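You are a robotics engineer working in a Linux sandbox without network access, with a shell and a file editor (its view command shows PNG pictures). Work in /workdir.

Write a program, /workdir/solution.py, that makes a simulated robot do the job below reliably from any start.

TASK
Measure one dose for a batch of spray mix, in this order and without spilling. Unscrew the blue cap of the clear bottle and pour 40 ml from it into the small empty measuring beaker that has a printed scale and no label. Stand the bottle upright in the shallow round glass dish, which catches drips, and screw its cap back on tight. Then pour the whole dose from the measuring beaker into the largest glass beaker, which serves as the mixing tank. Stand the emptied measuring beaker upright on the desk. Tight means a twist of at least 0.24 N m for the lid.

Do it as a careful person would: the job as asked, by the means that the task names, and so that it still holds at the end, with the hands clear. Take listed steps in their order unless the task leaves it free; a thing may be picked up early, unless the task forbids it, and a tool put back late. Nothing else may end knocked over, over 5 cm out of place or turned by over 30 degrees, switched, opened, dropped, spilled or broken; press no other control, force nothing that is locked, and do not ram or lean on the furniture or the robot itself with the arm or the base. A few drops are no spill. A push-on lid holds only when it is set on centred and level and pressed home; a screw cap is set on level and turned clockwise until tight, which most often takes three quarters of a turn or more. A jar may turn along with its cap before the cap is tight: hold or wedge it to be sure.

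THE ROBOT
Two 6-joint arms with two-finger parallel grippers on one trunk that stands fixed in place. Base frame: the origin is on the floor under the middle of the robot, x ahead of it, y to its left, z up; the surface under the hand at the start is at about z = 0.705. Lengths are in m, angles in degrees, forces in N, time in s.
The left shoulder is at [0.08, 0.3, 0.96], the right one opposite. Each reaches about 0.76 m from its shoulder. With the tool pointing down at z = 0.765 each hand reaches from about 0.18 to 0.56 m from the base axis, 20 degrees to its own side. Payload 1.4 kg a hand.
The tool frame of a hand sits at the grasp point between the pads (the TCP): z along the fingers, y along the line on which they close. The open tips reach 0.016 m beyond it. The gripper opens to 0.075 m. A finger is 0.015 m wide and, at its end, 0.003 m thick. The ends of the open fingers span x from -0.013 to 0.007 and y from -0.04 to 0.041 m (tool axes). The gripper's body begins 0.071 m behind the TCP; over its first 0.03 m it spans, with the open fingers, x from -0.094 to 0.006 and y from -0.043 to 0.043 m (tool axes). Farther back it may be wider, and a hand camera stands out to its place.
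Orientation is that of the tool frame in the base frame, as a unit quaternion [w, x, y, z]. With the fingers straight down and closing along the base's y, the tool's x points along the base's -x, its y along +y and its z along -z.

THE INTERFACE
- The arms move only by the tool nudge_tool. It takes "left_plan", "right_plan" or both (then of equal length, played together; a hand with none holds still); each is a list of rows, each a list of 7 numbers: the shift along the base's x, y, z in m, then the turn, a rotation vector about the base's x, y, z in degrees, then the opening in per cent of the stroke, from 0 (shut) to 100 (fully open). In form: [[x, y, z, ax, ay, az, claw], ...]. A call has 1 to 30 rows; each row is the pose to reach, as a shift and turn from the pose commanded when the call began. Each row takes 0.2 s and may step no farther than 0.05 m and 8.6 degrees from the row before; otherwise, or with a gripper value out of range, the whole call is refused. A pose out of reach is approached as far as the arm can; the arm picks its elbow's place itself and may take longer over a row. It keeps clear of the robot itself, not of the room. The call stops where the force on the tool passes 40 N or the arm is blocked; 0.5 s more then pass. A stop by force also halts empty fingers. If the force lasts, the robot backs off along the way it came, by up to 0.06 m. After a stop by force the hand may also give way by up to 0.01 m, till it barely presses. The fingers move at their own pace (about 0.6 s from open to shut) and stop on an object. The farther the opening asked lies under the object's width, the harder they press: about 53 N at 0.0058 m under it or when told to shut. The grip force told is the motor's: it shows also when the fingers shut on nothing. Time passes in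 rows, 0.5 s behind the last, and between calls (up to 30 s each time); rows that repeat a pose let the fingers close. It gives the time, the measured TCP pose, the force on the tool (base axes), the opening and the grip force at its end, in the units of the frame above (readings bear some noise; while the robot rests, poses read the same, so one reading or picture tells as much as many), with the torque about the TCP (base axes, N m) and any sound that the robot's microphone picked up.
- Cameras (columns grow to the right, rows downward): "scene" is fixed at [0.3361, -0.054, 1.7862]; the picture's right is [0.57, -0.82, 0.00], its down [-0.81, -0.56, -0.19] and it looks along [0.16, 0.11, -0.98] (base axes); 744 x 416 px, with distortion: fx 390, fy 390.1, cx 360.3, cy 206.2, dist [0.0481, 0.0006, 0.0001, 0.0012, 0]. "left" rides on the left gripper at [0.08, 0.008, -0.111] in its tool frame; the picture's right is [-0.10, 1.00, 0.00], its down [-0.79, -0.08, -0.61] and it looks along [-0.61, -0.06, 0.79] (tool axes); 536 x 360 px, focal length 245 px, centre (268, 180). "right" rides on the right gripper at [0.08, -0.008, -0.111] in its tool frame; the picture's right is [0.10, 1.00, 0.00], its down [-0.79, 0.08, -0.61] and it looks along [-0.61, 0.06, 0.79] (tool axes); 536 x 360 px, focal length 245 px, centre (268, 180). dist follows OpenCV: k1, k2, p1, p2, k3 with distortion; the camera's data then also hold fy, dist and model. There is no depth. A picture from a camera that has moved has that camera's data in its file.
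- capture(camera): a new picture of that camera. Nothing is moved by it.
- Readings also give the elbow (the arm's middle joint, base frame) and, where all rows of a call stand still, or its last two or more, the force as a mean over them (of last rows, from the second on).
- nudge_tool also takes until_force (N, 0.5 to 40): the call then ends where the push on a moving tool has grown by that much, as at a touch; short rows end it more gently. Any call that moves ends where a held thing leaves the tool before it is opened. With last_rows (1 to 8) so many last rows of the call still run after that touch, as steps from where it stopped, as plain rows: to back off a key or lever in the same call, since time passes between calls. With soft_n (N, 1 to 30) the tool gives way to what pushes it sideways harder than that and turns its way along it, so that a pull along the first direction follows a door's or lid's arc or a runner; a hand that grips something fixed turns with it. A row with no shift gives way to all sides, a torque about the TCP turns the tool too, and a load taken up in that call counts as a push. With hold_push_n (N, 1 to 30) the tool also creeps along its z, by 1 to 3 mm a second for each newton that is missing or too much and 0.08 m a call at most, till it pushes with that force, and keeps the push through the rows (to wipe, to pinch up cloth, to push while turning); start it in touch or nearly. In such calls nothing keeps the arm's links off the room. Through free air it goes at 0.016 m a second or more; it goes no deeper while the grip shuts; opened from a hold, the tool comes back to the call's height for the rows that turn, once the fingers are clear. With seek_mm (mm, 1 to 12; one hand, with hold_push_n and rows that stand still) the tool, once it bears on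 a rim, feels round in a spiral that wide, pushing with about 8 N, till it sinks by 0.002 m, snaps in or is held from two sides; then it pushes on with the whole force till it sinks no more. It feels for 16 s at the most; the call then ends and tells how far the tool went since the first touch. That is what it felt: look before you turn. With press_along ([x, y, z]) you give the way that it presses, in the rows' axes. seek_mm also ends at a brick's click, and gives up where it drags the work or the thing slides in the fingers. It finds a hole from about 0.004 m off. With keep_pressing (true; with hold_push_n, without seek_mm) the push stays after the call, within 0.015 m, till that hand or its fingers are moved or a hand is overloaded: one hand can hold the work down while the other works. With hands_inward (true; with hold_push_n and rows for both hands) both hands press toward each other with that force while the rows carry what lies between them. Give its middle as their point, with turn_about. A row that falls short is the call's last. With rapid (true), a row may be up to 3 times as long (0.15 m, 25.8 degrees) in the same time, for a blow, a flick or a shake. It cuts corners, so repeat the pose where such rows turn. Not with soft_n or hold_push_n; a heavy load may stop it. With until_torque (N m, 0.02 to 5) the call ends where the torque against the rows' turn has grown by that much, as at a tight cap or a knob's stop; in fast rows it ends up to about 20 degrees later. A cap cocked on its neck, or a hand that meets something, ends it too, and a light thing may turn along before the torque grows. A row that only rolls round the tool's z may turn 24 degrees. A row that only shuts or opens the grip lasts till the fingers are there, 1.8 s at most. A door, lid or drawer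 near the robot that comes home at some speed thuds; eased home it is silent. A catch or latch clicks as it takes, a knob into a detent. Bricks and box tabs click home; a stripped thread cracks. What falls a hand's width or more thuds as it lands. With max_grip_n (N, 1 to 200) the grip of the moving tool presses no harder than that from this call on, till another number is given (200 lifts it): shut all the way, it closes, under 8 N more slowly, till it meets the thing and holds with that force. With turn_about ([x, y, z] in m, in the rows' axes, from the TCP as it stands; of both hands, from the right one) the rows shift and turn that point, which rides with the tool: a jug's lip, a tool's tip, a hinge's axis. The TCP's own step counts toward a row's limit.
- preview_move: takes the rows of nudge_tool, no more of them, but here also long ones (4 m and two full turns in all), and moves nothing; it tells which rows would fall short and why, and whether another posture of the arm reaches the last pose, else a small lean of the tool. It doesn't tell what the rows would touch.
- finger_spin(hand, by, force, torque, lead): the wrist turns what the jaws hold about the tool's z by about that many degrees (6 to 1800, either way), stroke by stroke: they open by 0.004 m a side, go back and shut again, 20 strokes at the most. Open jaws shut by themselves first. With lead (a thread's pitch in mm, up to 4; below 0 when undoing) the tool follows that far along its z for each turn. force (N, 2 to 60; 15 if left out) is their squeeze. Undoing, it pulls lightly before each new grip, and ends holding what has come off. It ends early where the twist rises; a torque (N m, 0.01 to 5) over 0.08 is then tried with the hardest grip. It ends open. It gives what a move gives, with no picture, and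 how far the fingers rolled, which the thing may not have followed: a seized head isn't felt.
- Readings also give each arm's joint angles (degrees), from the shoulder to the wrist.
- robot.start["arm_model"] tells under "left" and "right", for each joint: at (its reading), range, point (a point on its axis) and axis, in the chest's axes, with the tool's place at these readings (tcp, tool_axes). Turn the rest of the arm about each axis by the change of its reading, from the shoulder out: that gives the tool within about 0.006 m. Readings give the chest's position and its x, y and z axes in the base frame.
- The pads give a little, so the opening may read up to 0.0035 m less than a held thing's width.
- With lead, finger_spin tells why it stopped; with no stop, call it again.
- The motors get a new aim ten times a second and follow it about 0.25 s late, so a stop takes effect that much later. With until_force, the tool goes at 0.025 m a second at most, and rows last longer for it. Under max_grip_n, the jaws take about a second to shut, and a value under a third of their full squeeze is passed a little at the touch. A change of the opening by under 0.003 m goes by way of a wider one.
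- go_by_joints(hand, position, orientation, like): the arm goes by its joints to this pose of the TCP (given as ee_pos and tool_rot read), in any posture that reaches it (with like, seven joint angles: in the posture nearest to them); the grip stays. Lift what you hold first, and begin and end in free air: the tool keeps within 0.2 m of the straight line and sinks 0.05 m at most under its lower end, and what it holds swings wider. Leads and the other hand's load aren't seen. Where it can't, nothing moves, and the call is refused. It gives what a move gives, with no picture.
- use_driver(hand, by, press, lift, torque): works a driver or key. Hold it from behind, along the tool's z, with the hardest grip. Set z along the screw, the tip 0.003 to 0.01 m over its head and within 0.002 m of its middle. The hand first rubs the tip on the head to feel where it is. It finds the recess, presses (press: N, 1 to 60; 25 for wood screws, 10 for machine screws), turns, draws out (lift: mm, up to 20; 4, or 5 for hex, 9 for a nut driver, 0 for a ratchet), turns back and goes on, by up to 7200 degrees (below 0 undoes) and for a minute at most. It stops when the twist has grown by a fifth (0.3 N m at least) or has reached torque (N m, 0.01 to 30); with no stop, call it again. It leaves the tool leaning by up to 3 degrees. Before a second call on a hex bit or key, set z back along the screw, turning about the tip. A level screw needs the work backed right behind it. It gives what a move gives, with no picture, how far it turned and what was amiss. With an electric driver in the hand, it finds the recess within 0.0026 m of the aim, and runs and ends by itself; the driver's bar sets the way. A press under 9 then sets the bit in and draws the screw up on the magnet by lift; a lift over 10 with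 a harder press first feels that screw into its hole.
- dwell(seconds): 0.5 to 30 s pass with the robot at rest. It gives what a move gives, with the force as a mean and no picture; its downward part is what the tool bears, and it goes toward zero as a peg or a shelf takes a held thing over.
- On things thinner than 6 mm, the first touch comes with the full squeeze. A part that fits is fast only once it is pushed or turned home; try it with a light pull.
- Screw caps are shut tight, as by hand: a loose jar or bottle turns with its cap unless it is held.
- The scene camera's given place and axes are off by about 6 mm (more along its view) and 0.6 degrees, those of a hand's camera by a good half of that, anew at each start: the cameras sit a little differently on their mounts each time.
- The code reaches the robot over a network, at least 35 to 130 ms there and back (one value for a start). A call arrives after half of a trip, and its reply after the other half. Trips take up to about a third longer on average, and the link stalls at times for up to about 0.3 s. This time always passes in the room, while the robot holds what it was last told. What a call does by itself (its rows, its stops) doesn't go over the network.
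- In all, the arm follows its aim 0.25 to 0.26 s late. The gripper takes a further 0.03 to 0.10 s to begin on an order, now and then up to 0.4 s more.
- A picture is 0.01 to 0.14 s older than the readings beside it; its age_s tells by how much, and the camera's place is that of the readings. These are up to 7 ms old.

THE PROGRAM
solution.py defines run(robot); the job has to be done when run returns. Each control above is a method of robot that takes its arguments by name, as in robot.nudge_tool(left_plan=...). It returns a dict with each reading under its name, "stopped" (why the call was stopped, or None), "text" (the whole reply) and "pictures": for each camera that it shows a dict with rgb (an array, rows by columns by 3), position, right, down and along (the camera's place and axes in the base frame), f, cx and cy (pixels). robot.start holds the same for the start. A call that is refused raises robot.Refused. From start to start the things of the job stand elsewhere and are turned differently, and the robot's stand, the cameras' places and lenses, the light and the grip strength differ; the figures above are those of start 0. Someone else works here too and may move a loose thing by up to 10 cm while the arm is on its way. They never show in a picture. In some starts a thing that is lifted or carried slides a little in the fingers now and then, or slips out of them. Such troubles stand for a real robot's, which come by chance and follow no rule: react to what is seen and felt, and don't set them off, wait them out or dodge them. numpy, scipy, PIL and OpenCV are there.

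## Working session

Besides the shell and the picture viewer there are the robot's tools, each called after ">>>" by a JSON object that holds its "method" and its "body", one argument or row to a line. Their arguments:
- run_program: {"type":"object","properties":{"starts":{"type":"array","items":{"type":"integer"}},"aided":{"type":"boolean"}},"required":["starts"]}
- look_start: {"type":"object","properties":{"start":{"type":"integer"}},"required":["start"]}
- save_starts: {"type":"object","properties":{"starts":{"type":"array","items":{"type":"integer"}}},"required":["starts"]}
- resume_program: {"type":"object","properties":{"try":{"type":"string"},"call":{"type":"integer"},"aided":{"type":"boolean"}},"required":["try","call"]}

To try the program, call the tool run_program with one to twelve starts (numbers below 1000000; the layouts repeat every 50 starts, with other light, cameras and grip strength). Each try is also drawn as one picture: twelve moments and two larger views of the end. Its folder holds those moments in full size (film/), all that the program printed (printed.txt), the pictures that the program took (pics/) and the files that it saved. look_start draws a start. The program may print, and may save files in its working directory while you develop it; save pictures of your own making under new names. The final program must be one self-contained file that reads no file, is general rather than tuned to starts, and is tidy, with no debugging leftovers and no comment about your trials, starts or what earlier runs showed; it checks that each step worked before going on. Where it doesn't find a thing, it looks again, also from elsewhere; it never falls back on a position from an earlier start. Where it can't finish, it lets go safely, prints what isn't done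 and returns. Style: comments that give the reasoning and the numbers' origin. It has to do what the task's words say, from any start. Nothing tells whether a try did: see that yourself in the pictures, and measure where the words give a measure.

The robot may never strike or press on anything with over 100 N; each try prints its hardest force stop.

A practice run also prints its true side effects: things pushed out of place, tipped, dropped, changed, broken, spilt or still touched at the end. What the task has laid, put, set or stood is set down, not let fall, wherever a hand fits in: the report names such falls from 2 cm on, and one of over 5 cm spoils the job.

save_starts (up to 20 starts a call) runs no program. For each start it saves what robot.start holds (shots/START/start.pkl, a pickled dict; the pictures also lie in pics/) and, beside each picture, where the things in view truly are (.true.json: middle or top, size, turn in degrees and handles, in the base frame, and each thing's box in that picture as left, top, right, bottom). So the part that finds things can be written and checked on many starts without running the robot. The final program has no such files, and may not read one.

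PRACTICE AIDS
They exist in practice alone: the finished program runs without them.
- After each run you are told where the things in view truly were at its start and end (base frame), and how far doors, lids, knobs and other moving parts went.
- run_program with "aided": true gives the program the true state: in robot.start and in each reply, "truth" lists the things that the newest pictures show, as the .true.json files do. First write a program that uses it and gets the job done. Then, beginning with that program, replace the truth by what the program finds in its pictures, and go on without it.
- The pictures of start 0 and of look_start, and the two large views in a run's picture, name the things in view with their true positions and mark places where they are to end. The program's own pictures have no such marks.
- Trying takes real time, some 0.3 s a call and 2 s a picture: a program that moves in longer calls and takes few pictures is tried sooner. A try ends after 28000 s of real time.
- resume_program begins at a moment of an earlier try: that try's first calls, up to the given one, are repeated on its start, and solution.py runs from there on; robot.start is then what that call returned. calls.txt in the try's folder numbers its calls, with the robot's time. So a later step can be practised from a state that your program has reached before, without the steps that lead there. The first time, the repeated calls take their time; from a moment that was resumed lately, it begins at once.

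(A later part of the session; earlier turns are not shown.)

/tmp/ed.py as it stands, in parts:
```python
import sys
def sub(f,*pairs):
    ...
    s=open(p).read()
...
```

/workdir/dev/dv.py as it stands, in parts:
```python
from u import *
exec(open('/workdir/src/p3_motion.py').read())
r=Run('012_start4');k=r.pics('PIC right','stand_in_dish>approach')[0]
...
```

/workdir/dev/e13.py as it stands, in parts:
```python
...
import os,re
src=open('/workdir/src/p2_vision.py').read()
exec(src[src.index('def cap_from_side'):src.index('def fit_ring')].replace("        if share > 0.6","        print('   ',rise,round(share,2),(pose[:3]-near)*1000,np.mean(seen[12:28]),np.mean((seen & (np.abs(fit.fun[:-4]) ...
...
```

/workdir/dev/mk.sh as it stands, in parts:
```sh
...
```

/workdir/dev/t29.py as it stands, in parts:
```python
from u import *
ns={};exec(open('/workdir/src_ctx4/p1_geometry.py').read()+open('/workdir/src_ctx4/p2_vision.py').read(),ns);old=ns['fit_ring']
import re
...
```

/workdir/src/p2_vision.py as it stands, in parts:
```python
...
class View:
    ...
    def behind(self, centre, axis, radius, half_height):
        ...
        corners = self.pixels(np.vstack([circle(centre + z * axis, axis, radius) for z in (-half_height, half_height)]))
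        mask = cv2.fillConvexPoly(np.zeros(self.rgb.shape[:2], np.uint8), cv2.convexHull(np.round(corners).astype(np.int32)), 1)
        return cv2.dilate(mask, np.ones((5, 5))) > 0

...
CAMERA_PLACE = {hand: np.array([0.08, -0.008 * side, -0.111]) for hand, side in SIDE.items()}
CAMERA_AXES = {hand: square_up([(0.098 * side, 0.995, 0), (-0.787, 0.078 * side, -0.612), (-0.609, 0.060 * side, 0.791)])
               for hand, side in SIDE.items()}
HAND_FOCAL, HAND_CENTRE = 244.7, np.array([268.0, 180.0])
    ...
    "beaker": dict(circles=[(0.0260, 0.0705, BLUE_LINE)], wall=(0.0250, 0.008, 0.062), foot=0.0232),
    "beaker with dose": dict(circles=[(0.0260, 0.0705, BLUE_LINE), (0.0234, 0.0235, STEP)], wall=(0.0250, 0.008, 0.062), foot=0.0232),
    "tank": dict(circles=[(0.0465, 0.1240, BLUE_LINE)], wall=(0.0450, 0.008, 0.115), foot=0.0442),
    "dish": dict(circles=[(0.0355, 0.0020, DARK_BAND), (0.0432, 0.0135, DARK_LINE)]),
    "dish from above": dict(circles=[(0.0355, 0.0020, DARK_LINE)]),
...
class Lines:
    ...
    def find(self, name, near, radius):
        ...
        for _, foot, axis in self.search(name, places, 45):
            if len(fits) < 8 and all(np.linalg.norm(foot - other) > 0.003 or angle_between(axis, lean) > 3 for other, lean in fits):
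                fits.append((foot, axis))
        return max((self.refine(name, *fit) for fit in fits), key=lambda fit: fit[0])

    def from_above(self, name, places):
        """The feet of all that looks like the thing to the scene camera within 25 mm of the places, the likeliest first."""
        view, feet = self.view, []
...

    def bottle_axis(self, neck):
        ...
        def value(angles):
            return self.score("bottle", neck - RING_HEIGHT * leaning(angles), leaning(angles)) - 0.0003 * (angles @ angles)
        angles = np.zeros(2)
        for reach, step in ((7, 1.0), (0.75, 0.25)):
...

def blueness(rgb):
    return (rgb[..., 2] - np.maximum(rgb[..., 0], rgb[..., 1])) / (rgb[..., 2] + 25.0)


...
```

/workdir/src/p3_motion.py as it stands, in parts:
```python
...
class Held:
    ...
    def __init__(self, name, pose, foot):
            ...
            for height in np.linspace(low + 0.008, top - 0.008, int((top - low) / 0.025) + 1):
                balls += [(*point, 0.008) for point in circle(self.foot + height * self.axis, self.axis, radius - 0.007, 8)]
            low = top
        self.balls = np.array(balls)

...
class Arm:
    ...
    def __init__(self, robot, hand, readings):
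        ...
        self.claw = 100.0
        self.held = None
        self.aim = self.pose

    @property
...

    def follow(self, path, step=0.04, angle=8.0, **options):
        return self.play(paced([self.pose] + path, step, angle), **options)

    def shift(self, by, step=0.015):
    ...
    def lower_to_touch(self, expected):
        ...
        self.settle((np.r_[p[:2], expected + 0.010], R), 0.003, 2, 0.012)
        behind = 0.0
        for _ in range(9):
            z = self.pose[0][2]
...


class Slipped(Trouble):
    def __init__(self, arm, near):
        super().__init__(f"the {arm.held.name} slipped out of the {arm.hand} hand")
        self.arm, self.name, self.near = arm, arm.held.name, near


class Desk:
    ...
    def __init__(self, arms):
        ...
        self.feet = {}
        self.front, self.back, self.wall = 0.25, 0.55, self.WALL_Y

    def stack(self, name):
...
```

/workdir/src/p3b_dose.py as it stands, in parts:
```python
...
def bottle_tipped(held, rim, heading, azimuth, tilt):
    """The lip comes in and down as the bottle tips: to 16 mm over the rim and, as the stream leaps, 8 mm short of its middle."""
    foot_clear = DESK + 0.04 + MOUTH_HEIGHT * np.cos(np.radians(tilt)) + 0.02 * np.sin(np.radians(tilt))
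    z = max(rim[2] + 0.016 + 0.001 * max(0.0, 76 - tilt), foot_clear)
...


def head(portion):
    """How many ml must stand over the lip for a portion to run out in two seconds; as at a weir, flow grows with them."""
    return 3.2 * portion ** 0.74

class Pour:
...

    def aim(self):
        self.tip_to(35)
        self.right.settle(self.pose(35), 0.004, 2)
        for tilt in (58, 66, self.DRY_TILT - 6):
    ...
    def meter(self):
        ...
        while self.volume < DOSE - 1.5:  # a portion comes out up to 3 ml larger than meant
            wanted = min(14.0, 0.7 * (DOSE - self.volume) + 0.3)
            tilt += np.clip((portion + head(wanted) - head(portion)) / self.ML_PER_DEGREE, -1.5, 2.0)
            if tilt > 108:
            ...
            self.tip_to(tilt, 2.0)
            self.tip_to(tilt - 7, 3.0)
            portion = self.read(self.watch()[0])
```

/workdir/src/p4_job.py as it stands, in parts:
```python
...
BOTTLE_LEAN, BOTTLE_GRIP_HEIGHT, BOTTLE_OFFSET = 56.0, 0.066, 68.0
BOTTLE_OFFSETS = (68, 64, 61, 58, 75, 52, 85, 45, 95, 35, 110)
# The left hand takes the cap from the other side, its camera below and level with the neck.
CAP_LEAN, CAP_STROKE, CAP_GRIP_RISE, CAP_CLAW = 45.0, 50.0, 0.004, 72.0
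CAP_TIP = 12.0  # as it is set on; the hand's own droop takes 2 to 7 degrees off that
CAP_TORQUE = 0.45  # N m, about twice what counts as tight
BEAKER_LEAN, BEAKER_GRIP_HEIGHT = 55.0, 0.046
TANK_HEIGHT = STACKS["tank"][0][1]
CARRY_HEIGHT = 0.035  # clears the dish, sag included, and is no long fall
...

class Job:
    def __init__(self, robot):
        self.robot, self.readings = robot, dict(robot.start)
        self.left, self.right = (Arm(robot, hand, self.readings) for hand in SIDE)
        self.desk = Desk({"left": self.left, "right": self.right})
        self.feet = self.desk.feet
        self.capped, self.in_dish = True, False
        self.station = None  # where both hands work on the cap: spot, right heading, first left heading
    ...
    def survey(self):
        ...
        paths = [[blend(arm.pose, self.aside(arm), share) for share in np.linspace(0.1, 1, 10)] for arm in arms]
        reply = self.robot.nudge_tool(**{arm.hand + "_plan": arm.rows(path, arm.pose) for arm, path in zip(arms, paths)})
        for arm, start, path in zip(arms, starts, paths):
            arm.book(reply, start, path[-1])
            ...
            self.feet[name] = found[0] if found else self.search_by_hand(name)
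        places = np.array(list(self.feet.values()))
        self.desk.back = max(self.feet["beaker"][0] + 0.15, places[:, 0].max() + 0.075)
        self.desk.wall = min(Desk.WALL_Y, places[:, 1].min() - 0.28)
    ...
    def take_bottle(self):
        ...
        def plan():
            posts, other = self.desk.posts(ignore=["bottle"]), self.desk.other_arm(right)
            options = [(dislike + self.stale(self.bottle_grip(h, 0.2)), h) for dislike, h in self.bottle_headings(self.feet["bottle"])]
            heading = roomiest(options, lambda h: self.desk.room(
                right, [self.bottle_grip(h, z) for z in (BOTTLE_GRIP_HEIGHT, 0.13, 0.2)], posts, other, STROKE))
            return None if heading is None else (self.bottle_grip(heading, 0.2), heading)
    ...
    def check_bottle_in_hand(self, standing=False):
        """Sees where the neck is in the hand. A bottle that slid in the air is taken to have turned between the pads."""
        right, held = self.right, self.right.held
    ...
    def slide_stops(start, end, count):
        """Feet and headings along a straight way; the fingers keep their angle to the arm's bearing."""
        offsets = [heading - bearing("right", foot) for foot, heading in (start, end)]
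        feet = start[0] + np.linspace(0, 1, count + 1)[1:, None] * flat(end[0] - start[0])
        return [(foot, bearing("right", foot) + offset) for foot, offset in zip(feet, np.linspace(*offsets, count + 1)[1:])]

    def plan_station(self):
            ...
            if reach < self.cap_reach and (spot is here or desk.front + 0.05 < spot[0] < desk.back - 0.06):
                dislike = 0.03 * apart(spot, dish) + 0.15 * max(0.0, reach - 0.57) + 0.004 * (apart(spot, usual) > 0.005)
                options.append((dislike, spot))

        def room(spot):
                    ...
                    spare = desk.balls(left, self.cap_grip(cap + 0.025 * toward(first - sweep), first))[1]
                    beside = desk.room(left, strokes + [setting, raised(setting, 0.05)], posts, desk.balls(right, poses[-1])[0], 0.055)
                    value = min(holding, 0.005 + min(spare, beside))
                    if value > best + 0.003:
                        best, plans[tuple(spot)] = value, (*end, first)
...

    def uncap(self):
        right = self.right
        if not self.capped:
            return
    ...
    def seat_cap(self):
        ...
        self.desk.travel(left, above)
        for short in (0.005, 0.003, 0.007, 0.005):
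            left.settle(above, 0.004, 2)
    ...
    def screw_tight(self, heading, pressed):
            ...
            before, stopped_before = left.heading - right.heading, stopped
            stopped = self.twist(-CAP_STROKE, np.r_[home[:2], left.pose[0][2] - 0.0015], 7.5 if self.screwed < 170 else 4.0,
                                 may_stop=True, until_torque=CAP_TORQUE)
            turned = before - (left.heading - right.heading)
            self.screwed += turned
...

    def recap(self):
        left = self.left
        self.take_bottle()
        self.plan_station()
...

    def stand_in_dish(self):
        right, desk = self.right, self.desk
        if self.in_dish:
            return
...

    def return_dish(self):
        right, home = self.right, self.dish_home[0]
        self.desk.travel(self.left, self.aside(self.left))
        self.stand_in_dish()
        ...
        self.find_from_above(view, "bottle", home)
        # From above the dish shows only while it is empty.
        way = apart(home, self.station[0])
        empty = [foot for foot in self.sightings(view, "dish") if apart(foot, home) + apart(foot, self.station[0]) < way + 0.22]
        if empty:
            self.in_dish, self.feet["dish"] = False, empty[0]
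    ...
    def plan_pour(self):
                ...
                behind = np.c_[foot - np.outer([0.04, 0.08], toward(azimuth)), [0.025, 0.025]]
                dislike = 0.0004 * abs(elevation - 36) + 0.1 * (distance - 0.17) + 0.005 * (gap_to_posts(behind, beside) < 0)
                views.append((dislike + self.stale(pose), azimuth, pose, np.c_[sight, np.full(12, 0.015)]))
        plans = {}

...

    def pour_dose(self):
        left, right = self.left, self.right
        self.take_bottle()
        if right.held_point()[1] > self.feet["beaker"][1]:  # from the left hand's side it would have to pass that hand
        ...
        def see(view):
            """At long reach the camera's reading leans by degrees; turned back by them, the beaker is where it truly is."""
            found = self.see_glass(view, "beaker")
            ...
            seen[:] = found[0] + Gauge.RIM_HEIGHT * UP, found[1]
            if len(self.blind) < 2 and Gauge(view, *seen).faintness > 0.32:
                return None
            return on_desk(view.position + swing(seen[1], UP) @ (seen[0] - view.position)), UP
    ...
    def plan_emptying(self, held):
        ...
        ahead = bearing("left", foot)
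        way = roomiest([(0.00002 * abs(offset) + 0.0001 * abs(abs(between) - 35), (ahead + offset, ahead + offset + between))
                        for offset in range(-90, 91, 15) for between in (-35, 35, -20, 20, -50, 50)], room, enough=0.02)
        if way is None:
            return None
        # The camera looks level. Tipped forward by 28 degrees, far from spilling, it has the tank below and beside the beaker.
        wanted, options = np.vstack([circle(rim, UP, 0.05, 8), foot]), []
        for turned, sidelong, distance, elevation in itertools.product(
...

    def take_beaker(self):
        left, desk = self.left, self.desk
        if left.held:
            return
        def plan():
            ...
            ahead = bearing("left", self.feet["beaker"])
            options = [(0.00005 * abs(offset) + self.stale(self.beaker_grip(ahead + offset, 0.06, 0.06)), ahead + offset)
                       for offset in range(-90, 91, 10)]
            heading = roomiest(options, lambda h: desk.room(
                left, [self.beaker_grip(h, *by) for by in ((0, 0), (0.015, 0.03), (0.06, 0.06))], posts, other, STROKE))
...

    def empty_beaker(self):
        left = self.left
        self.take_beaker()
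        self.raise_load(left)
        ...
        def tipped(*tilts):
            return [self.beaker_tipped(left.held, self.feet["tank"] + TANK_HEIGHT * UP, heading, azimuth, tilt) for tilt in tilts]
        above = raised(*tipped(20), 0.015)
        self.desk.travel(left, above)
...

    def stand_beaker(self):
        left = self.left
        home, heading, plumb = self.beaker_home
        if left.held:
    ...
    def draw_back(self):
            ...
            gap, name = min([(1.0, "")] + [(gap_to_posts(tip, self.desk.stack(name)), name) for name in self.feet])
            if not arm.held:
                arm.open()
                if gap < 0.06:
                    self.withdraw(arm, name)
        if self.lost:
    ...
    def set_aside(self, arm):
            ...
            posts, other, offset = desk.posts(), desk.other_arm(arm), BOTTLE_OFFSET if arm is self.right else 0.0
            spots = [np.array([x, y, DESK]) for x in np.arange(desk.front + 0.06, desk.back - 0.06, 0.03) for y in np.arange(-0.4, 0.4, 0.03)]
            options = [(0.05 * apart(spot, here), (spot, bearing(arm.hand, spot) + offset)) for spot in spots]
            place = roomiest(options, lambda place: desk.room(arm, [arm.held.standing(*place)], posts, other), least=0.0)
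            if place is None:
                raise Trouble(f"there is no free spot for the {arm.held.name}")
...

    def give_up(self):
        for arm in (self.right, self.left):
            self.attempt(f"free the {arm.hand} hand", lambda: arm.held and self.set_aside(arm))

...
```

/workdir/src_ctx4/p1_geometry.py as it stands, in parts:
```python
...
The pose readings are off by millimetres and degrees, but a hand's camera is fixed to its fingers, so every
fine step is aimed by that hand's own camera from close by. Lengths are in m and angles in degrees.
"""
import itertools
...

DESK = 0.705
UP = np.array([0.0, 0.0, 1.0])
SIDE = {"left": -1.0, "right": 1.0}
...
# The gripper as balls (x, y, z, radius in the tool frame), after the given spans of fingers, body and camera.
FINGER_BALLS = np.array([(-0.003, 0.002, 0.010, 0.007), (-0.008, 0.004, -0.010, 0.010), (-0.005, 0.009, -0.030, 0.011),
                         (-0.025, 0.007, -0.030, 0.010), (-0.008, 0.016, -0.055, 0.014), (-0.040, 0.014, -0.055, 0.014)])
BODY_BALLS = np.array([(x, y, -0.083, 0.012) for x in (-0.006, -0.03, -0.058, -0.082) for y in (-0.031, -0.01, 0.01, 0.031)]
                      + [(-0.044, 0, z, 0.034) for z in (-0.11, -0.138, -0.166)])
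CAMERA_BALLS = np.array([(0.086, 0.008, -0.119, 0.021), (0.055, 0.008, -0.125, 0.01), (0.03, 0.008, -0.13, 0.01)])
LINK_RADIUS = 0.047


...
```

```bash
cd /workdir; cat > /tmp/e2.py <<'E'
import sys; sys.path.insert(0,'/tmp')
from ed import sub
sub('p1_geometry.py',
'''fine step is aimed by that hand's own camera from close by. Lengths are in m and angles in degrees.
"""''','''fine step is aimed by that hand's own camera from close by. The sizes of the things are those measured in
pictures of them; their places are found anew each time. Lengths are in m and angles in degrees.
"""''',
'''DESK = 0.705
''','''DESK = 0.705  # the given height of its top
''',
'''FINGER_BALLS = np.array([(-0.003, 0.002, 0.010, 0.007), (-0.008, 0.004, -0.010, 0.010), (-0.005, 0.009, -0.030, 0.011),
                         (-0.025, 0.007, -0.030, 0.010), (-0.008, 0.016, -0.055, 0.014), (-0.040, 0.014, -0.055, 0.014)])
BODY_BALLS = np.array([(x, y, -0.083, 0.012) for x in (-0.006, -0.03, -0.058, -0.082) for y in (-0.031, -0.01, 0.01, 0.031)]
                      + [(-0.044, 0, z, 0.034) for z in (-0.11, -0.138, -0.166)])
''','''FINGER_BALLS = np.array([(-0.003, 0.002, 0.010, 0.007), (-0.008, 0.004, -0.010, 0.010),
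                         (-0.005, 0.009, -0.030, 0.011), (-0.025, 0.007, -0.030, 0.010),
                         (-0.008, 0.016, -0.055, 0.014), (-0.040, 0.014, -0.055, 0.014)])
BODY_BALLS = np.array([(x, y, -0.083, 0.012) for x in (-0.006, -0.03, -0.058, -0.082)
                       for y in (-0.031, -0.01, 0.01, 0.031)]
                      + [(-0.044, 0, z, 0.034) for z in (-0.11, -0.138, -0.166)])
''')
sub('p2_vision.py',
'''        mask = cv2.fillConvexPoly(np.zeros(self.rgb.shape[:2], np.uint8), cv2.convexHull(np.round(corners).astype(np.int32)), 1)
''','''        hull = cv2.convexHull(np.round(corners).astype(np.int32))
        mask = cv2.fillConvexPoly(np.zeros(self.rgb.shape[:2], np.uint8), hull, 1)
''',
'''CAMERA_AXES = {hand: square_up([(0.098 * side, 0.995, 0), (-0.787, 0.078 * side, -0.612), (-0.609, 0.060 * side, 0.791)])
               for hand, side in SIDE.items()}''',
'''CAMERA_AXES = {hand: square_up([(0.098 * side, 0.995, 0), (-0.787, 0.078 * side, -0.612),
                                (-0.609, 0.060 * side, 0.791)]) for hand, side in SIDE.items()}''',
'''    "beaker with dose": dict(circles=[(0.0260, 0.0705, BLUE_LINE), (0.0234, 0.0235, STEP)], wall=(0.0250, 0.008, 0.062), foot=0.0232),
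''','''    "beaker with dose": dict(circles=[(0.0260, 0.0705, BLUE_LINE), (0.0234, 0.0235, STEP)],
                             wall=(0.0250, 0.008, 0.062), foot=0.0232),
''',
'''            if len(fits) < 8 and all(np.linalg.norm(foot - other) > 0.003 or angle_between(axis, lean) > 3 for other, lean in fits):
''','''            if len(fits) < 8 and all(np.linalg.norm(foot - other) > 0.003 or angle_between(axis, lean) > 3
                                     for other, lean in fits):
''',
'''"""The feet of all that looks like the thing to the scene camera within 25 mm of the places, the likeliest first."""''',
'''"""The feet of all that the scene camera takes for the thing within 25 mm of the places, the best first."""''',
'''            return self.score("bottle", neck - RING_HEIGHT * leaning(angles), leaning(angles)) - 0.0003 * (angles @ angles)
''','''            axis = leaning(angles)
            return self.score("bottle", neck - RING_HEIGHT * axis, axis) - 0.0003 * (angles @ angles)
''',
'''def blueness(rgb):
''','''def blueness(rgb):
    """Over 0.25 for the cap's blue in any light, and about zero for desk, glass and robot."""
''')
sub('p3_motion.py',
'''                balls += [(*point, 0.008) for point in circle(self.foot + height * self.axis, self.axis, radius - 0.007, 8)]
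''','''                ring = circle(self.foot + height * self.axis, self.axis, radius - 0.007, 8)
                balls += [(*point, 0.008) for point in ring]
''',
'''    def __init__(self, arm, near):
        super''','''    """A held thing left the fingers, about at the place near."""

    def __init__(self, arm, near):
        super''',
'''        self.held = None
        self.aim = self.pose
''','''        self.held = None
        self.aim = self.pose  # the pose that the motors are told
''',
'''    def follow(self, path, step=0.04, angle=8.0, **options):
''','''    def follow(self, path, step=0.04, angle=8.0, **options):
        """Step and angle are those of a row; the robot allows 0.05 and 8.6."""
''',
'''        behind = 0.0
        for _ in range(9):''','''        behind = 0.0  # friction alone can keep it back by a step, so more is asked for while it is still high
        for _ in range(9):''',
'''        self.front, self.back, self.wall = 0.25, 0.55, self.WALL_Y
''','''        self.front, self.back, self.wall = 0.25, 0.55, self.WALL_Y  # the work's bounds; the first look sets them
''')
sub('p3b_dose.py',
'''    """The lip comes in and down as the bottle tips: to 16 mm over the rim and, as the stream leaps, 8 mm short of its middle."""
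''','''    """The lip comes in and down as the bottle tips, to 16 mm over the rim.

    As the stream leaps, it stays 8 mm short of the rim's middle. The bottle's foot stays clear of the desk.
    """
''',
'''    """How many ml must stand over the lip for a portion to run out in two seconds; as at a weir, flow grows with them."""''',
'''    """How many ml must stand over the lip for a portion to run out in two seconds, by a weir's law."""''',
'''    def aim(self):
        self.tip_to(35)''','''    def aim(self):
        """Tips the bottle to short of pouring, and on the way brings its mouth over the beaker by sight."""
        self.tip_to(35)''',
'''            wanted = min(14.0, 0.7 * (DOSE - self.volume) + 0.3)
''','''            wanted = min(14.0, 0.7 * (DOSE - self.volume) + 0.3)  # a gentle stream, and never all that is lacking
''',
'''            self.tip_to(tilt - 7, 3.0)
''','''            self.tip_to(tilt - 7, 3.0)  # far enough back to stop the stream
''')
sub('p4_job.py',
'''BOTTLE_OFFSETS = (68, 64, 61, 58, 75, 52, 85, 45, 95, 35, 110)
# The left hand takes the cap from the other side, its camera below and level with the neck.
CAP_LEAN, CAP_STROKE, CAP_GRIP_RISE, CAP_CLAW = 45.0, 50.0, 0.004, 72.0
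''','''BOTTLE_OFFSETS = (68, 64, 61, 58, 75, 52, 85, 45, 95, 35, 110)  # others to choose from where things are in the way
# The left hand takes the cap from the other side, its camera below and level with the neck. A stroke is as
# long as it can swing beside the right hand, and between strokes it opens by 10 mm a side.
CAP_LEAN, CAP_STROKE, CAP_GRIP_RISE, CAP_CLAW = 45.0, 50.0, 0.004, 72.0
''',
'''BEAKER_LEAN, BEAKER_GRIP_HEIGHT = 55.0, 0.046
''','''BEAKER_LEAN, BEAKER_GRIP_HEIGHT = 55.0, 0.046  # under its flare, and with the camera clear of the desk
''',
'''class Job:
    def __init__''','''class Job:
    """The steps. Each can be begun anew from wherever a trouble has left things.

    A planning step weighs poses by their room in m; the small factors turn lesser wishes into such room.
    """

    def __init__''',
'''        reply = self.robot.nudge_tool(**{arm.hand + "_plan": arm.rows(path, arm.pose) for arm, path in zip(arms, paths)})
''','''        plans = {arm.hand + "_plan": arm.rows(path, arm.pose) for arm, path in zip(arms, paths)}
        reply = self.robot.nudge_tool(**plans)
''',
'''        places = np.array(list(self.feet.values()))
''','''        places = np.array(list(self.feet.values()))  # the rest of the desk's things are taken to begin behind these
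''',
'''            options = [(dislike + self.stale(self.bottle_grip(h, 0.2)), h) for dislike, h in self.bottle_headings(self.feet["bottle"])]
''','''            options = [(dislike + self.stale(self.bottle_grip(h, 0.2)), h)
                       for dislike, h in self.bottle_headings(self.feet["bottle"])]
''',
'''        """Sees where the neck is in the hand. A bottle that slid in the air is taken to have turned between the pads."""''',
'''        """Sees where the neck is in the hand. A bottle that slid in the air has turned between the pads."""''',
'''        neck = self.see_neck(right.look(), 0.03) if self.capped else \\
            fit_ring(right.look(), right.held_point(RING_HEIGHT), 0.025, right.pose[1] @ held.axis)[0]
''','''        if self.capped:
            neck = self.see_neck(right.look(), 0.03)
        else:
            neck, _ = fit_ring(right.look(), right.held_point(RING_HEIGHT), 0.025, right.pose[1] @ held.axis)
''',
'''        offsets = [heading - bearing("right", foot) for foot, heading in (start, end)]
        feet = start[0] + np.linspace(0, 1, count + 1)[1:, None] * flat(end[0] - start[0])
        return [(foot, bearing("right", foot) + offset) for foot, offset in zip(feet, np.linspace(*offsets, count + 1)[1:])]
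''','''        offsets = np.linspace(*(heading - bearing("right", foot) for foot, heading in (start, end)), count + 1)[1:]
        feet = start[0] + np.linspace(0, 1, count + 1)[1:, None] * flat(end[0] - start[0])
        return [(foot, bearing("right", foot) + offset) for foot, offset in zip(feet, offsets)]
''',
'''                dislike = 0.03 * apart(spot, dish) + 0.15 * max(0.0, reach - 0.57) + 0.004 * (apart(spot, usual) > 0.005)
                options.append((dislike, spot))
''','''                dislike = 0.03 * apart(spot, dish) + 0.15 * max(0.0, reach - 0.57)
                options.append((dislike + 0.004 * (apart(spot, usual) > 0.005), spot))
''',
'''                    beside = desk.room(left, strokes + [setting, raised(setting, 0.05)], posts, desk.balls(right, poses[-1])[0], 0.055)
''','''                    beside = desk.room(left, strokes + [setting, raised(setting, 0.05)], posts,
                                       desk.balls(right, poses[-1])[0], 0.055)
''',
'''            stopped = self.twist(-CAP_STROKE, np.r_[home[:2], left.pose[0][2] - 0.0015], 7.5 if self.screwed < 170 else 4.0,
                                 may_stop=True, until_torque=CAP_TORQUE)
''','''            pace = 7.5 if self.screwed < 170 else 4.0  # slower where it may get tight, as a stop comes late
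            end = np.r_[home[:2], left.pose[0][2] - 0.0015]
            stopped = self.twist(-CAP_STROKE, end, pace, may_stop=True, until_torque=CAP_TORQUE)
''',
'''        # From above the dish shows only while it is empty.
        way = apart(home, self.station[0])
        empty = [foot for foot in self.sightings(view, "dish") if apart(foot, home) + apart(foot, self.station[0]) < way + 0.22]
''','''        # From above the dish shows only while it is empty; it would have been left along the way that it was slid.
        longest = apart(home, self.station[0]) + 0.22
        empty = [foot for foot in self.sightings(view, "dish")
                 if apart(foot, home) + apart(foot, self.station[0]) < longest]
''',
'''                dislike = 0.0004 * abs(elevation - 36) + 0.1 * (distance - 0.17) + 0.005 * (gap_to_posts(behind, beside) < 0)
                views.append((dislike + self.stale(pose), azimuth, pose, np.c_[sight, np.full(12, 0.015)]))
''','''                dislike = 0.0004 * abs(elevation - 36) + 0.1 * (distance - 0.17) + self.stale(pose)
                dislike += 0.005 * (gap_to_posts(behind, beside) < 0)
                views.append((dislike, azimuth, pose, np.c_[sight, np.full(12, 0.015)]))
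''',
'''            """At long reach the camera's reading leans by degrees; turned back by them, the beaker is where it truly is."""''',
'''            """At long reach the camera's reading leans by degrees; turned back by them, the beaker's place is true."""''',
'''            if len(self.blind) < 2 and Gauge(view, *seen).faintness > 0.32:
''','''            if len(self.blind) < 2 and Gauge(view, *seen).faintness > 0.32:  # it may read better from elsewhere
''',
'''        way = roomiest([(0.00002 * abs(offset) + 0.0001 * abs(abs(between) - 35), (ahead + offset, ahead + offset + between))
                        for offset in range(-90, 91, 15) for between in (-35, 35, -20, 20, -50, 50)], room, enough=0.02)
''','''        ways = [(0.00002 * abs(offset) + 0.0001 * abs(abs(between) - 35), (ahead + offset, ahead + offset + between))
                for offset in range(-90, 91, 15) for between in (-35, 35, -20, 20, -50, 50)]
        way = roomiest(ways, room, enough=0.02)
''',
'''        # The camera looks level. Tipped forward by 28 degrees, far from spilling, it has the tank below and beside the beaker.
''','''        # The camera looks level. Tipped by 28 degrees, far from spilling, it has the tank below and beside the beaker.
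''',
'''            options = [(0.00005 * abs(offset) + self.stale(self.beaker_grip(ahead + offset, 0.06, 0.06)), ahead + offset)
                       for offset in range(-90, 91, 10)]
''','''            options = [(0.00005 * abs(h - ahead) + self.stale(self.beaker_grip(h, 0.06, 0.06)), h)
                       for h in ahead + np.arange(-90, 91, 10)]
''',
'''            return [self.beaker_tipped(left.held, self.feet["tank"] + TANK_HEIGHT * UP, heading, azimuth, tilt) for tilt in tilts]
''','''            rim = self.feet["tank"] + TANK_HEIGHT * UP
            return [self.beaker_tipped(left.held, rim, heading, azimuth, tilt) for tilt in tilts]
''',
'''            spots = [np.array([x, y, DESK]) for x in np.arange(desk.front + 0.06, desk.back - 0.06, 0.03) for y in np.arange(-0.4, 0.4, 0.03)]
''','''            spots = [np.array([x, y, DESK]) for x in np.arange(desk.front + 0.06, desk.back - 0.06, 0.03)
                     for y in np.arange(-0.4, 0.4, 0.03)]
''',
'''            place = roomiest(options, lambda place: desk.room(arm, [arm.held.standing(*place)], posts, other), least=0.0)
''','''            place = roomiest(options, lambda at: desk.room(arm, [arm.held.standing(*at)], posts, other), least=0.0)
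''',
'''            if not arm.held:
                arm.open()
                if gap < 0.06:
''','''            if self.lost and self.lost.arm is arm:  # what it lost may stand anywhere under it
                gap, name = 0.0, self.lost.name
            if not arm.held:
                arm.open()
                if gap < 0.06:
''',
'''    def uncap(self):
''','''    def uncap(self):
        """The right hand holds the bottle on the desk, as it would else turn with its cap."""
''',
'''    def recap(self):
''','''    def recap(self):
        """Slides the bottle in its dish to where the left hand reaches it, sets the cap on and screws it tight."""
''',
'''    def stand_in_dish(self):
''','''    def stand_in_dish(self):
        """Finds the dish with the camera of the hand that carries the bottle, and lowers the bottle into it."""
''',
'''    def return_dish(self):
''','''    def return_dish(self):
        """Slides bottle and dish back as they came, lets go, and sees from above that they stand there together."""
''',
'''    def pour_dose(self):
''','''    def pour_dose(self):
        """The left hand, cap in its fingers, holds its camera on the beaker while the right hand pours."""
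''',
'''    def take_beaker(self):
''','''    def take_beaker(self):
        """Looks at the measuring beaker from 6 cm and again from 3 cm above its grip, and shuts the hand on it."""
''',
'''    def empty_beaker(self):
''','''    def empty_beaker(self):
        """Finds the tank past the held beaker, checks it once more from over its rim, and tips the dose in."""
''',
'''    def stand_beaker(self):
''','''    def stand_beaker(self):
        """Stands the beaker where it was taken from, and sees that it stands there and is empty."""
''',
'''    def give_up(self):
''','''    def give_up(self):
        """Leaves nothing hanging in a hand."""
''')
E
python /tmp/e2.py;  grep -n '.\{121,\}' src/*.py | sed 's/^src.//'; cat src/p1_*.py src/p2_*.py src/p3_*.py src/p3b_*.py src/p4_*.py > /tmp/s.py; python -m pyflakes /tmp/s.py 2>&1 | head; time python dev/mock.py | cut -c1-200
```

```text
python3.13: No module named pyflakes
0 39.9 ml.   dv0.17 t284 c190 p60 cpu3 spare11 W(0.43,-0.11) drag0.12 plan_station:18 plan_emptying:18
1 39.9 ml.   dv0.17 t293 c194 p60 cpu3 spare15 W(0.32,-0.20) drag0.21 plan_station:19 plan_emptying:18
2 39.9 ml.   dv0.17 t296 c195 p61 cpu4 spare8 W(0.36,-0.16) drag0.16 plan_station:18 take_beaker.plan:13 plan_emptying:18
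3 39.9 ml.   dv0.17 t301 c201 p61 cpu3 spare8 W(0.35,-0.15) drag0.27 plan_station:19 plan_emptying:18
4 39.9 ml.   dv0.17 t289 c195 p61 cpu3 spare13 W(0.40,-0.14) drag0.18 take_bottle.plan:18 plan_station:19 plan_emptying:18
5 39.9 ml.   dv0.17 t295 c199 p61 cpu2 spare5 W(0.42,-0.12) drag0.22 plan_station:18 plan_emptying:18
6 39.9 ml.   dv0.17 t298 c197 p61 cpu3 spare18 W(0.38,-0.14) drag0.23 plan_emptying:18
7 39.9 ml.   dv0.17 t292 c195 p61 cpu3 spare7 W(0.38,-0.16) drag0.17 plan_station:20 plan_emptying:18
8 39.9 ml.   dv0.17 t287 c192 p60 cpu5 spare7 W(0.40,-0.14) drag0.19 plan_station:19 plan_emptying:18
9 39.9 ml.   dv0.17 t294 c197 p61 cpu2 spare4 W(0.42,-0.16) drag0.20 plan_station:17 plan_pour:17 withdraw:18 take_beaker.plan:18 plan_emptying:18
10 39.9 ml.   dv0.17 t291 c197 p61 cpu3 spare11 W(0.40,-0.14) drag0.17 plan_station:19 plan_emptying:18
11 39.9 ml.   dv0.17 t299 c197 p61 cpu2 spare15 W(0.36,-0.16) drag0.20 plan_station:18 plan_emptying:18
12 39.9 ml.   dv0.17 t291 c195 p61 cpu2 spare5 W(0.42,-0.12) drag0.13 plan_station:18 plan_emptying:18
13 39.9 ml.   dv0.17 t285 c190 p60 cpu3 spare8 W(0.40,-0.14) drag0.12 route:19 plan_station:19 plan_emptying:18
14 39.9 ml.   dv0.17 t291 c193 p61 cpu3 spare19 W(0.32,-0.18) drag0.06 plan_station:13 plan_emptying:18
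15 39.9 ml.   dv0.17 t291 c192 p60 cpu2 spare10 W(0.36,-0.16) drag0.17 plan_station:18 plan_emptying:18
16 39.9 ml.   dv0.17 t293 c199 p61 cpu3 spare3 W(0.41,-0.06) drag0.21 plan_pour:11 plan_emptying:7
17 39.9 ml.   dv0.17 t283 c193 p61 cpu4 spare6 W(0.44,-0.10) drag0.07 plan_emptying:18
18 39.9 ml.   dv0.17 t303 c201 p61 cpu2 spare18 W(0.36,-0.16) drag0.30 plan_station:18 plan_emptying:18
19 39.9 ml.   dv0.17 t296 c196 p60 cpu3 spare12 W(0.40,-0.14) drag0.26 plan_station:19 plan_emptying:18
real	1m1.349s
user	1m0.668s
sys	0m0.474s
```

```bash
cd /workdir; for n in 102 103 106 109 112 151 157 158 163 166 167; do echo -n "$n: "; grep -E "^[0-9]+ " runs/021_start$n/log.txt | awk '{split($3,a,">"); k=a[1]; if (k=="recap"||k=="uncap") k=k">"a[2]; c[k]++} END {for (k in c) if (c[k]>19) printf "%s %d; ", k, c[k]}'; grep -c TROUBLE runs/021_start$n/log.txt; done; grep -n "|T(" runs/021_start116/log.txt | sed -E 's/F\([^)]*\) M\([^)]*\)//' | cut -c1-200 | head; grep -n "|T(" runs/018_start116/log.txt | sed -E 's/F\([^)]*\) M\([^)]*\)//'| cut -c1-200 | head
```

```text
102: empty_beaker 25; stand_in_dish 20; pour_dose 50; recap>screw_tight 42; uncap>unscrew 39; recap>seat_cap 20; 0
103: empty_beaker 23; stand_in_dish 20; pour_dose 50; recap>screw_tight 72; uncap>unscrew 60; recap>seat_cap 61; return_dish 23; 0
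106: empty_beaker 23; pour_dose 53; recap>screw_tight 55; uncap>unscrew 47; recap>seat_cap 20; return_dish 20; 0
109: empty_beaker 22; pour_dose 54; recap>screw_tight 58; uncap>unscrew 68; recap>seat_cap 47; uncap>reach_for_cap 20; 0
112: empty_beaker 22; stand_in_dish 22; pour_dose 48; recap>screw_tight 56; uncap>unscrew 58; recap>seat_cap 22; 0
151: empty_beaker 22; pour_dose 50; recap>screw_tight 59; uncap>unscrew 48; recap>seat_cap 21; return_dish 21; 0
157: empty_beaker 22; pour_dose 49; recap>screw_tight 48; uncap>unscrew 41; recap>seat_cap 20; 0
158: empty_beaker 22; stand_in_dish 20; pour_dose 45; recap>screw_tight 69; uncap>unscrew 59; recap>seat_cap 57; 0
163: empty_beaker 21; pour_dose 44; recap>screw_tight 64; uncap>unscrew 46; recap>seat_cap 21; 0
166: empty_beaker 22; pour_dose 47; recap>screw_tight 45; uncap>unscrew 53; recap>seat_cap 76; return_dish 24; 0
167: empty_beaker 22; stand_in_dish 20; pour_dose 48; recap>screw_tight 70; uncap>unscrew 47; recap>seat_cap 26; 0
1:1 t3 survey L10 d(-208,101,44) r(0,0,35) c100 ->(193,400,930)  o75.2 R10 d(-208,-99,45) r(1,0,-35) c100 ->(191,-402,930) F(3,-2,2) M(-6,1,-4) o74.8  |B(409,-57,771) t0 y111 |b(500,30,741) t0 y-90 |D
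245:197 t242 give_up>set_aside>let_go>open L1 d(0,0,0) r(0,0,0) c100 ->(501,110,722)  o74.9  |T(566,203,768) t0 y8 |L(498,115,713) t0 y101
1:1 t3 survey L10 d(-208,101,44) r(0,0,35) c100 ->(193,400,930)  o75.2 R10 d(-208,-99,45) r(1,0,-35) c100 ->(191,-401,931) F(4,-2,3) M(-9,-3,-6) o74.8  |B(409,-57,771) t0 y111 |b(500,30,741) t0 y-90 |
331:202 t237 give_up>set_aside>let_go>open L1 d(0,0,0) r(0,0,0) c100 ->(502,112,724)  o75.0  |T(566,201,768) t0 y8 |L(501,115,713) t0 y91
```

```bash
cd /workdir; cat dev/s6.py | head -30; cd dev; python s6.py 021_start{102,103,106,109,112,151,157,158,163,166,167} 2>&1 | cut -c1-260 | head -40
```

```text
from u import *
from s2 import T
import sys
for n in sys.argv[1:]:
  r=Run(n);out=[n[9:]+' ']
  for l in open('/workdir/runs/%s/log.txt'%n):
    if 'TRIAL' in l: print(''.join(out));out=[l.strip()[6:]+' '];continue
    if 'FAILED' in l or 'TROUBLE' in l: out.append(' '+l.strip()[:45])
    if l[0].isdigit():
        k=int(l.split()[0]);m=lambda j: j in r.log and 'seat_cap' in r.log[j] and 'left_plan' in r.calls[j][1] and len(r.calls[j][1]['left_plan'])>1 and r.calls[j][1]['left_plan'][-1][2]<-.001 and r.log[j].split()[2].endswith(('seat_cap','seat_cap>shift'))
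        if m(k):
            def st(k):
                tb=T(r,k,'bottle');e=r.true(k,'cap')-np.array(tb['centre'])-.066*UP;R=tp(r.calls[k][2] if 'left_ee_pos' in r.calls[k][2] else r.calls[k-1][2],'left')[1];f=unit(flat(R[:,2]))
                return '(%.0f,%.0f,%.0f)t%d'%(e@f*1e3,e@np.cross(UP,f)*1e3,e[2]*1e3,T(r,k,'cap')['tilt'])+('b%d'%tb['tilt'] if tb['tilt'] else '')
            out.append(('' if m(k-2) else ' || '+st(k-1))+('>' if 'shift' in l else ' L>')+st(k))
  print(''.join(out))
102 
103 
106 
109 
112 
151 
157 
158 
163 
166 
167 
```

```bash
cd /workdir/dev; cat > f4.py <<'E'
from u import *
def T(r,k,name):
    for j in range(k,0,-1):
        for t in r.calls[j][2].get('truth') or []:
            if t['name']==N[name]: return t
for n in sys.argv[1:]:
    r=Run(n);out=[n+':']
    for k,l in r.log.items():
        if 'seat_cap' in l and 'PIC' not in l:
            tb=T(r,k,'bottle');tc=T(r,k,'cap');e=np.array(tc['centre'])-np.array(tb['centre'])-.066*UP;R=tp(r.calls[k][2],'left')[1];f=unit(flat(R[:,2]))
            w=l.split()[2].split('>')[-1];w={'seat_cap':'','press':'P','shift':'U','settle':'s','wait':'w','travel':'T'}[w]
            out.append(('\n   ' if w=='U' else '')+w+'(%.0f,%.0f,%.0f)t%d'%(e@f*1e3,e@np.cross(UP,f)*1e3,e[2]*1e3,tc['tilt'])+('b%d'%tb['tilt'] if tb['tilt']>0.9 else ''))
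    print(' '.join(out))
E
python f4.py 021_start{103,109,158,166,102}
```

```text
021_start103: T(-7,-0,52)t17 s(-9,1,43)t16 s(-8,1,43)t16 w(-8,1,43)t16 (-8,1,36)t15 (-4,0,28)t16 (-1,1,22)t16 (3,1,18)t17 (0,0,15)t16 (-1,1,13)t16 P(1,0,13)t18b1 P(10,-1,12)t20b2 
   U(6,0,12)t18 s(-16,-1,18)t12 s(-3,-1,34)t15 w(-3,-1,34)t15 (4,-1,41)t18 (-2,-2,34)t16 (-3,-2,29)t16 (-2,0,19)t15 (1,1,13)t16 P(6,1,13)t18 P(11,1,12)t20b1 
   U(6,1,12)t18 s(-13,3,20)t12 s(-3,3,36)t15 w(-2,3,37)t15 (-2,2,35)t17 (-4,1,32)t17 (-4,-1,32)t17 (-6,-2,21)t16 (-7,-3,10)t15 P(-2,-1,5)t16 P(-2,-1,3)t16 P(0,0,1)t6
021_start109: T(-6,1,36)t13 s(-6,-0,45)t15 w(-6,-0,45)t15 (-4,-0,46)t15 (-5,1,43)t15 (-5,1,31)t14 (-1,-2,28)t15 (-5,-1,21)t15 (-6,1,11)t14 (-7,-0,7)t14 (-2,-1,13)t15 P(2,-1,13)t16 P(9,-1,13)t18 
   U(6,-1,13)t17 s(-13,-1,23)t12 s(-4,-0,36)t14 w(-4,-0,36)t14 (1,0,42)t16 (-1,-0,38)t15 (-3,-0,35)t15 (-3,-0,27)t14 (-6,-0,18)t14 (-4,-0,12)t14 (-2,-1,9)t15 P(-1,-1,2)t15 P(-1,-1,-0)t4
021_start158: T(-4,-2,53)t15 w(-4,-2,53)t15 (-5,-1,44)t14 (-4,-0,38)t14 (-6,-0,30)t14 (-4,-1,22)t14 (-3,-0,14)t14 P(0,-1,13)t16 P(3,-1,14)t18b3 
   U(1,-1,13)t17b1 s(-16,2,21)t10b1 s(-7,-0,38)t13b1 w(-7,-0,38)t13b1 (6,-1,46)t16b1 (3,-1,37)t15b1 (1,-1,30)t14b1 (4,-1,25)t14b1 (2,-1,16)t14b1 (2,-1,12)t14b1 P(9,-1,12)t16b2 P(15,-2,12)t18b2 
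   U(11,-0,11)t16b1 s(-10,2,19)t10b1 s(1,1,36)t14b1 w(1,1,36)t14b1 (1,1,34)t15b1 (-5,1,26)t14b1 (-2,-1,26)t15b1 (-4,-1,17)t14b1 (-1,-1,11)t14b1 P(0,-1,2)t14b1 P(1,-1,-0)t4b1
021_start166: T(1,-2,35)t12 s(1,0,42)t13 w(1,0,42)t13 (-7,-3,33)t13 (-3,-1,38)t14 (-4,-1,29)t13 (-5,-0,20)t12 (-4,1,12)t12 (-1,3,12)t13 (-1,2,13)t13 P(5,2,13)t15b1 P(12,4,12)t18b2 
   U(6,2,12)t15 s(-11,-1,26)t10 s(-4,0,33)t12 w(-4,0,33)t12 (5,2,42)t15 (-4,0,33)t13 (-5,-0,29)t13 (-6,0,18)t12 (-3,-1,12)t12 (3,-1,16)t13 (4,-1,17)t14 (2,-3,12)t13 (2,-2,12)t13 (2,-2,12)t13 (2,-2,12)t13 (1,-1,12)t13 P(1,0,13)t14 P(8,2,12)t17b2 
   U(3,1,13)t14 s(-10,1,21)t9 s(-3,3,33)t12 w(-2,3,34)t12 (-2,1,33)t14 (-6,-0,28)t13 (-6,-1,28)t13 (-7,-2,17)t12 (-4,-1,14)t12 (-2,0,13)t13 P(-1,-0,2)t13 P(0,0,-1)t0
021_start102: T(3,-5,36)t10 s(3,-4,41)t11 w(3,-4,41)t11 (-3,-1,33)t11 (-5,2,32)t12 (-3,1,30)t12 (-5,2,21)t11 (-2,2,13)t11 (-5,2,11)t11 P(-1,-0,3)t12 P(0,0,-1)t0
```

```bash
cd /workdir; cat > /tmp/e3.py <<'E'
import sys; sys.path.insert(0,'/tmp')
from ed import sub
sub('p4_job.py','for short in (0.005, 0.003, 0.007, 0.005):','for short in (0.005, 0.007, 0.007, 0.003):',
'''            place = roomiest(options, lambda at: desk.room(arm, [arm.held.standing(*at)], posts, other), least=0.0)
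''','''            place = roomiest(options, lambda at: desk.room(arm, [arm.held.standing(*at)], posts, other, STROKE),
                             least=0.0)
''')
E
python /tmp/e3.py; dev/mk.sh 021_start116 104; sed -n 100,106p runs/021_start116/calls.txt | cut -c1-150
```

```text
100 97.6 s nudge_tool
101 97.7 s capture
102 100.0 s nudge_tool
103 100.8 s nudge_tool
104 103.3 s nudge_tool
105 104.4 s nudge_tool
106 106.0 s nudge_tool
```

>>> {"method": "resume_program", "body": {
  "try": "021_start116",
  "call": 104,
  "aided": true
}}

```text
start 116: the program ran to its end; ended at 431 s after 265 calls; force stops 0; side effects: none; picture: runs/022_start116/film.png
truly, at the start (base frame, m): working methanol bottle middle [0.409, -0.057, 0.771], turned 111.0 degrees; one hundred millilitre beaker middle [0.5, 0.03, 0.741], turned -90.0 degrees; petri dish middle [0.526, -0.236, 0.712], turned 106.0 degrees; large beaker middle [0.561, 0.191, 0.768], turned 9.0 degrees; preparation desk middle [0.75, 0.375, 0.354], turned -90.0 degrees; lid middle [0.409, -0.057, 0.833], turned 111.0 degrees; red-capped sample vial middle [0.67, 0.22, 0.725], turned -110.0 degrees; green-capped standard vial middle [0.67, 0.18, 0.725], turned -101.0 degrees; white bench wipe middle [0.694, 0.368, 0.708], its own corners [[0.62, 0.436, 0.708], [0.626, 0.299, 0.71], [0.764, 0.3, 0.708], [0.757, 0.438, 0.71]], 100% lying open; white-capped blank vial middle [0.67, 0.14, 0.725], turned -74.0 degrees; sample vial middle [0.71, 0.22, 0.725], turned -72.0 degrees; sample vial middle [0.71, 0.2, 0.725], turned -85.0 degrees; vial rack of the day middle [0.69, 0.15, 0.714], turned -90.0 degrees; sample vial middle [0.71, 0.18, 0.725], turned -98.0 degrees; blank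 data disc middle [0.71, -0.2, 0.706], turned -107.0 degrees; sample vial middle [0.71, 0.14, 0.725], turned -107.0 degrees
truly, at the end (base frame, m): working methanol bottle middle [0.536, -0.228, 0.775], turned 85.0 degrees; one hundred millilitre beaker middle [0.502, 0.027, 0.741], turned -91.0 degrees; petri dish middle [0.535, -0.221, 0.712], turned 109.0 degrees; large beaker middle [0.561, 0.191, 0.768], turned 9.0 degrees; preparation desk middle [0.75, 0.375, 0.354], turned -90.0 degrees; lid middle [0.536, -0.228, 0.837], turned 120.0 degrees
truly, parts that move: timer min key slides from 0 (shut) to 2 (open) mm: -0 at the start, -0 to -0 on the way, -0 at the end; timer start key slides from 0 (shut) to 2 (open) mm: -0 at the start, -0 to -0 on the way, -0 at the end; timer clear key slides from 0 (shut) to 2 (open) mm: -0 at the start, -0 to -0 on the way, -0 at the end; sniffer switch turns from -7 (shut) to 7 (open) degrees: -7 at the start, -7 to -7 on the way, -7 at the end
While trying to pour 40 ml into the measuring beaker: the bottle slipped out of the right hand
While trying to pour 40 ml into the measuring beaker: the bottle slipped out of the right hand
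The measuring beaker holds 40.3 ml.
The job is done.
```

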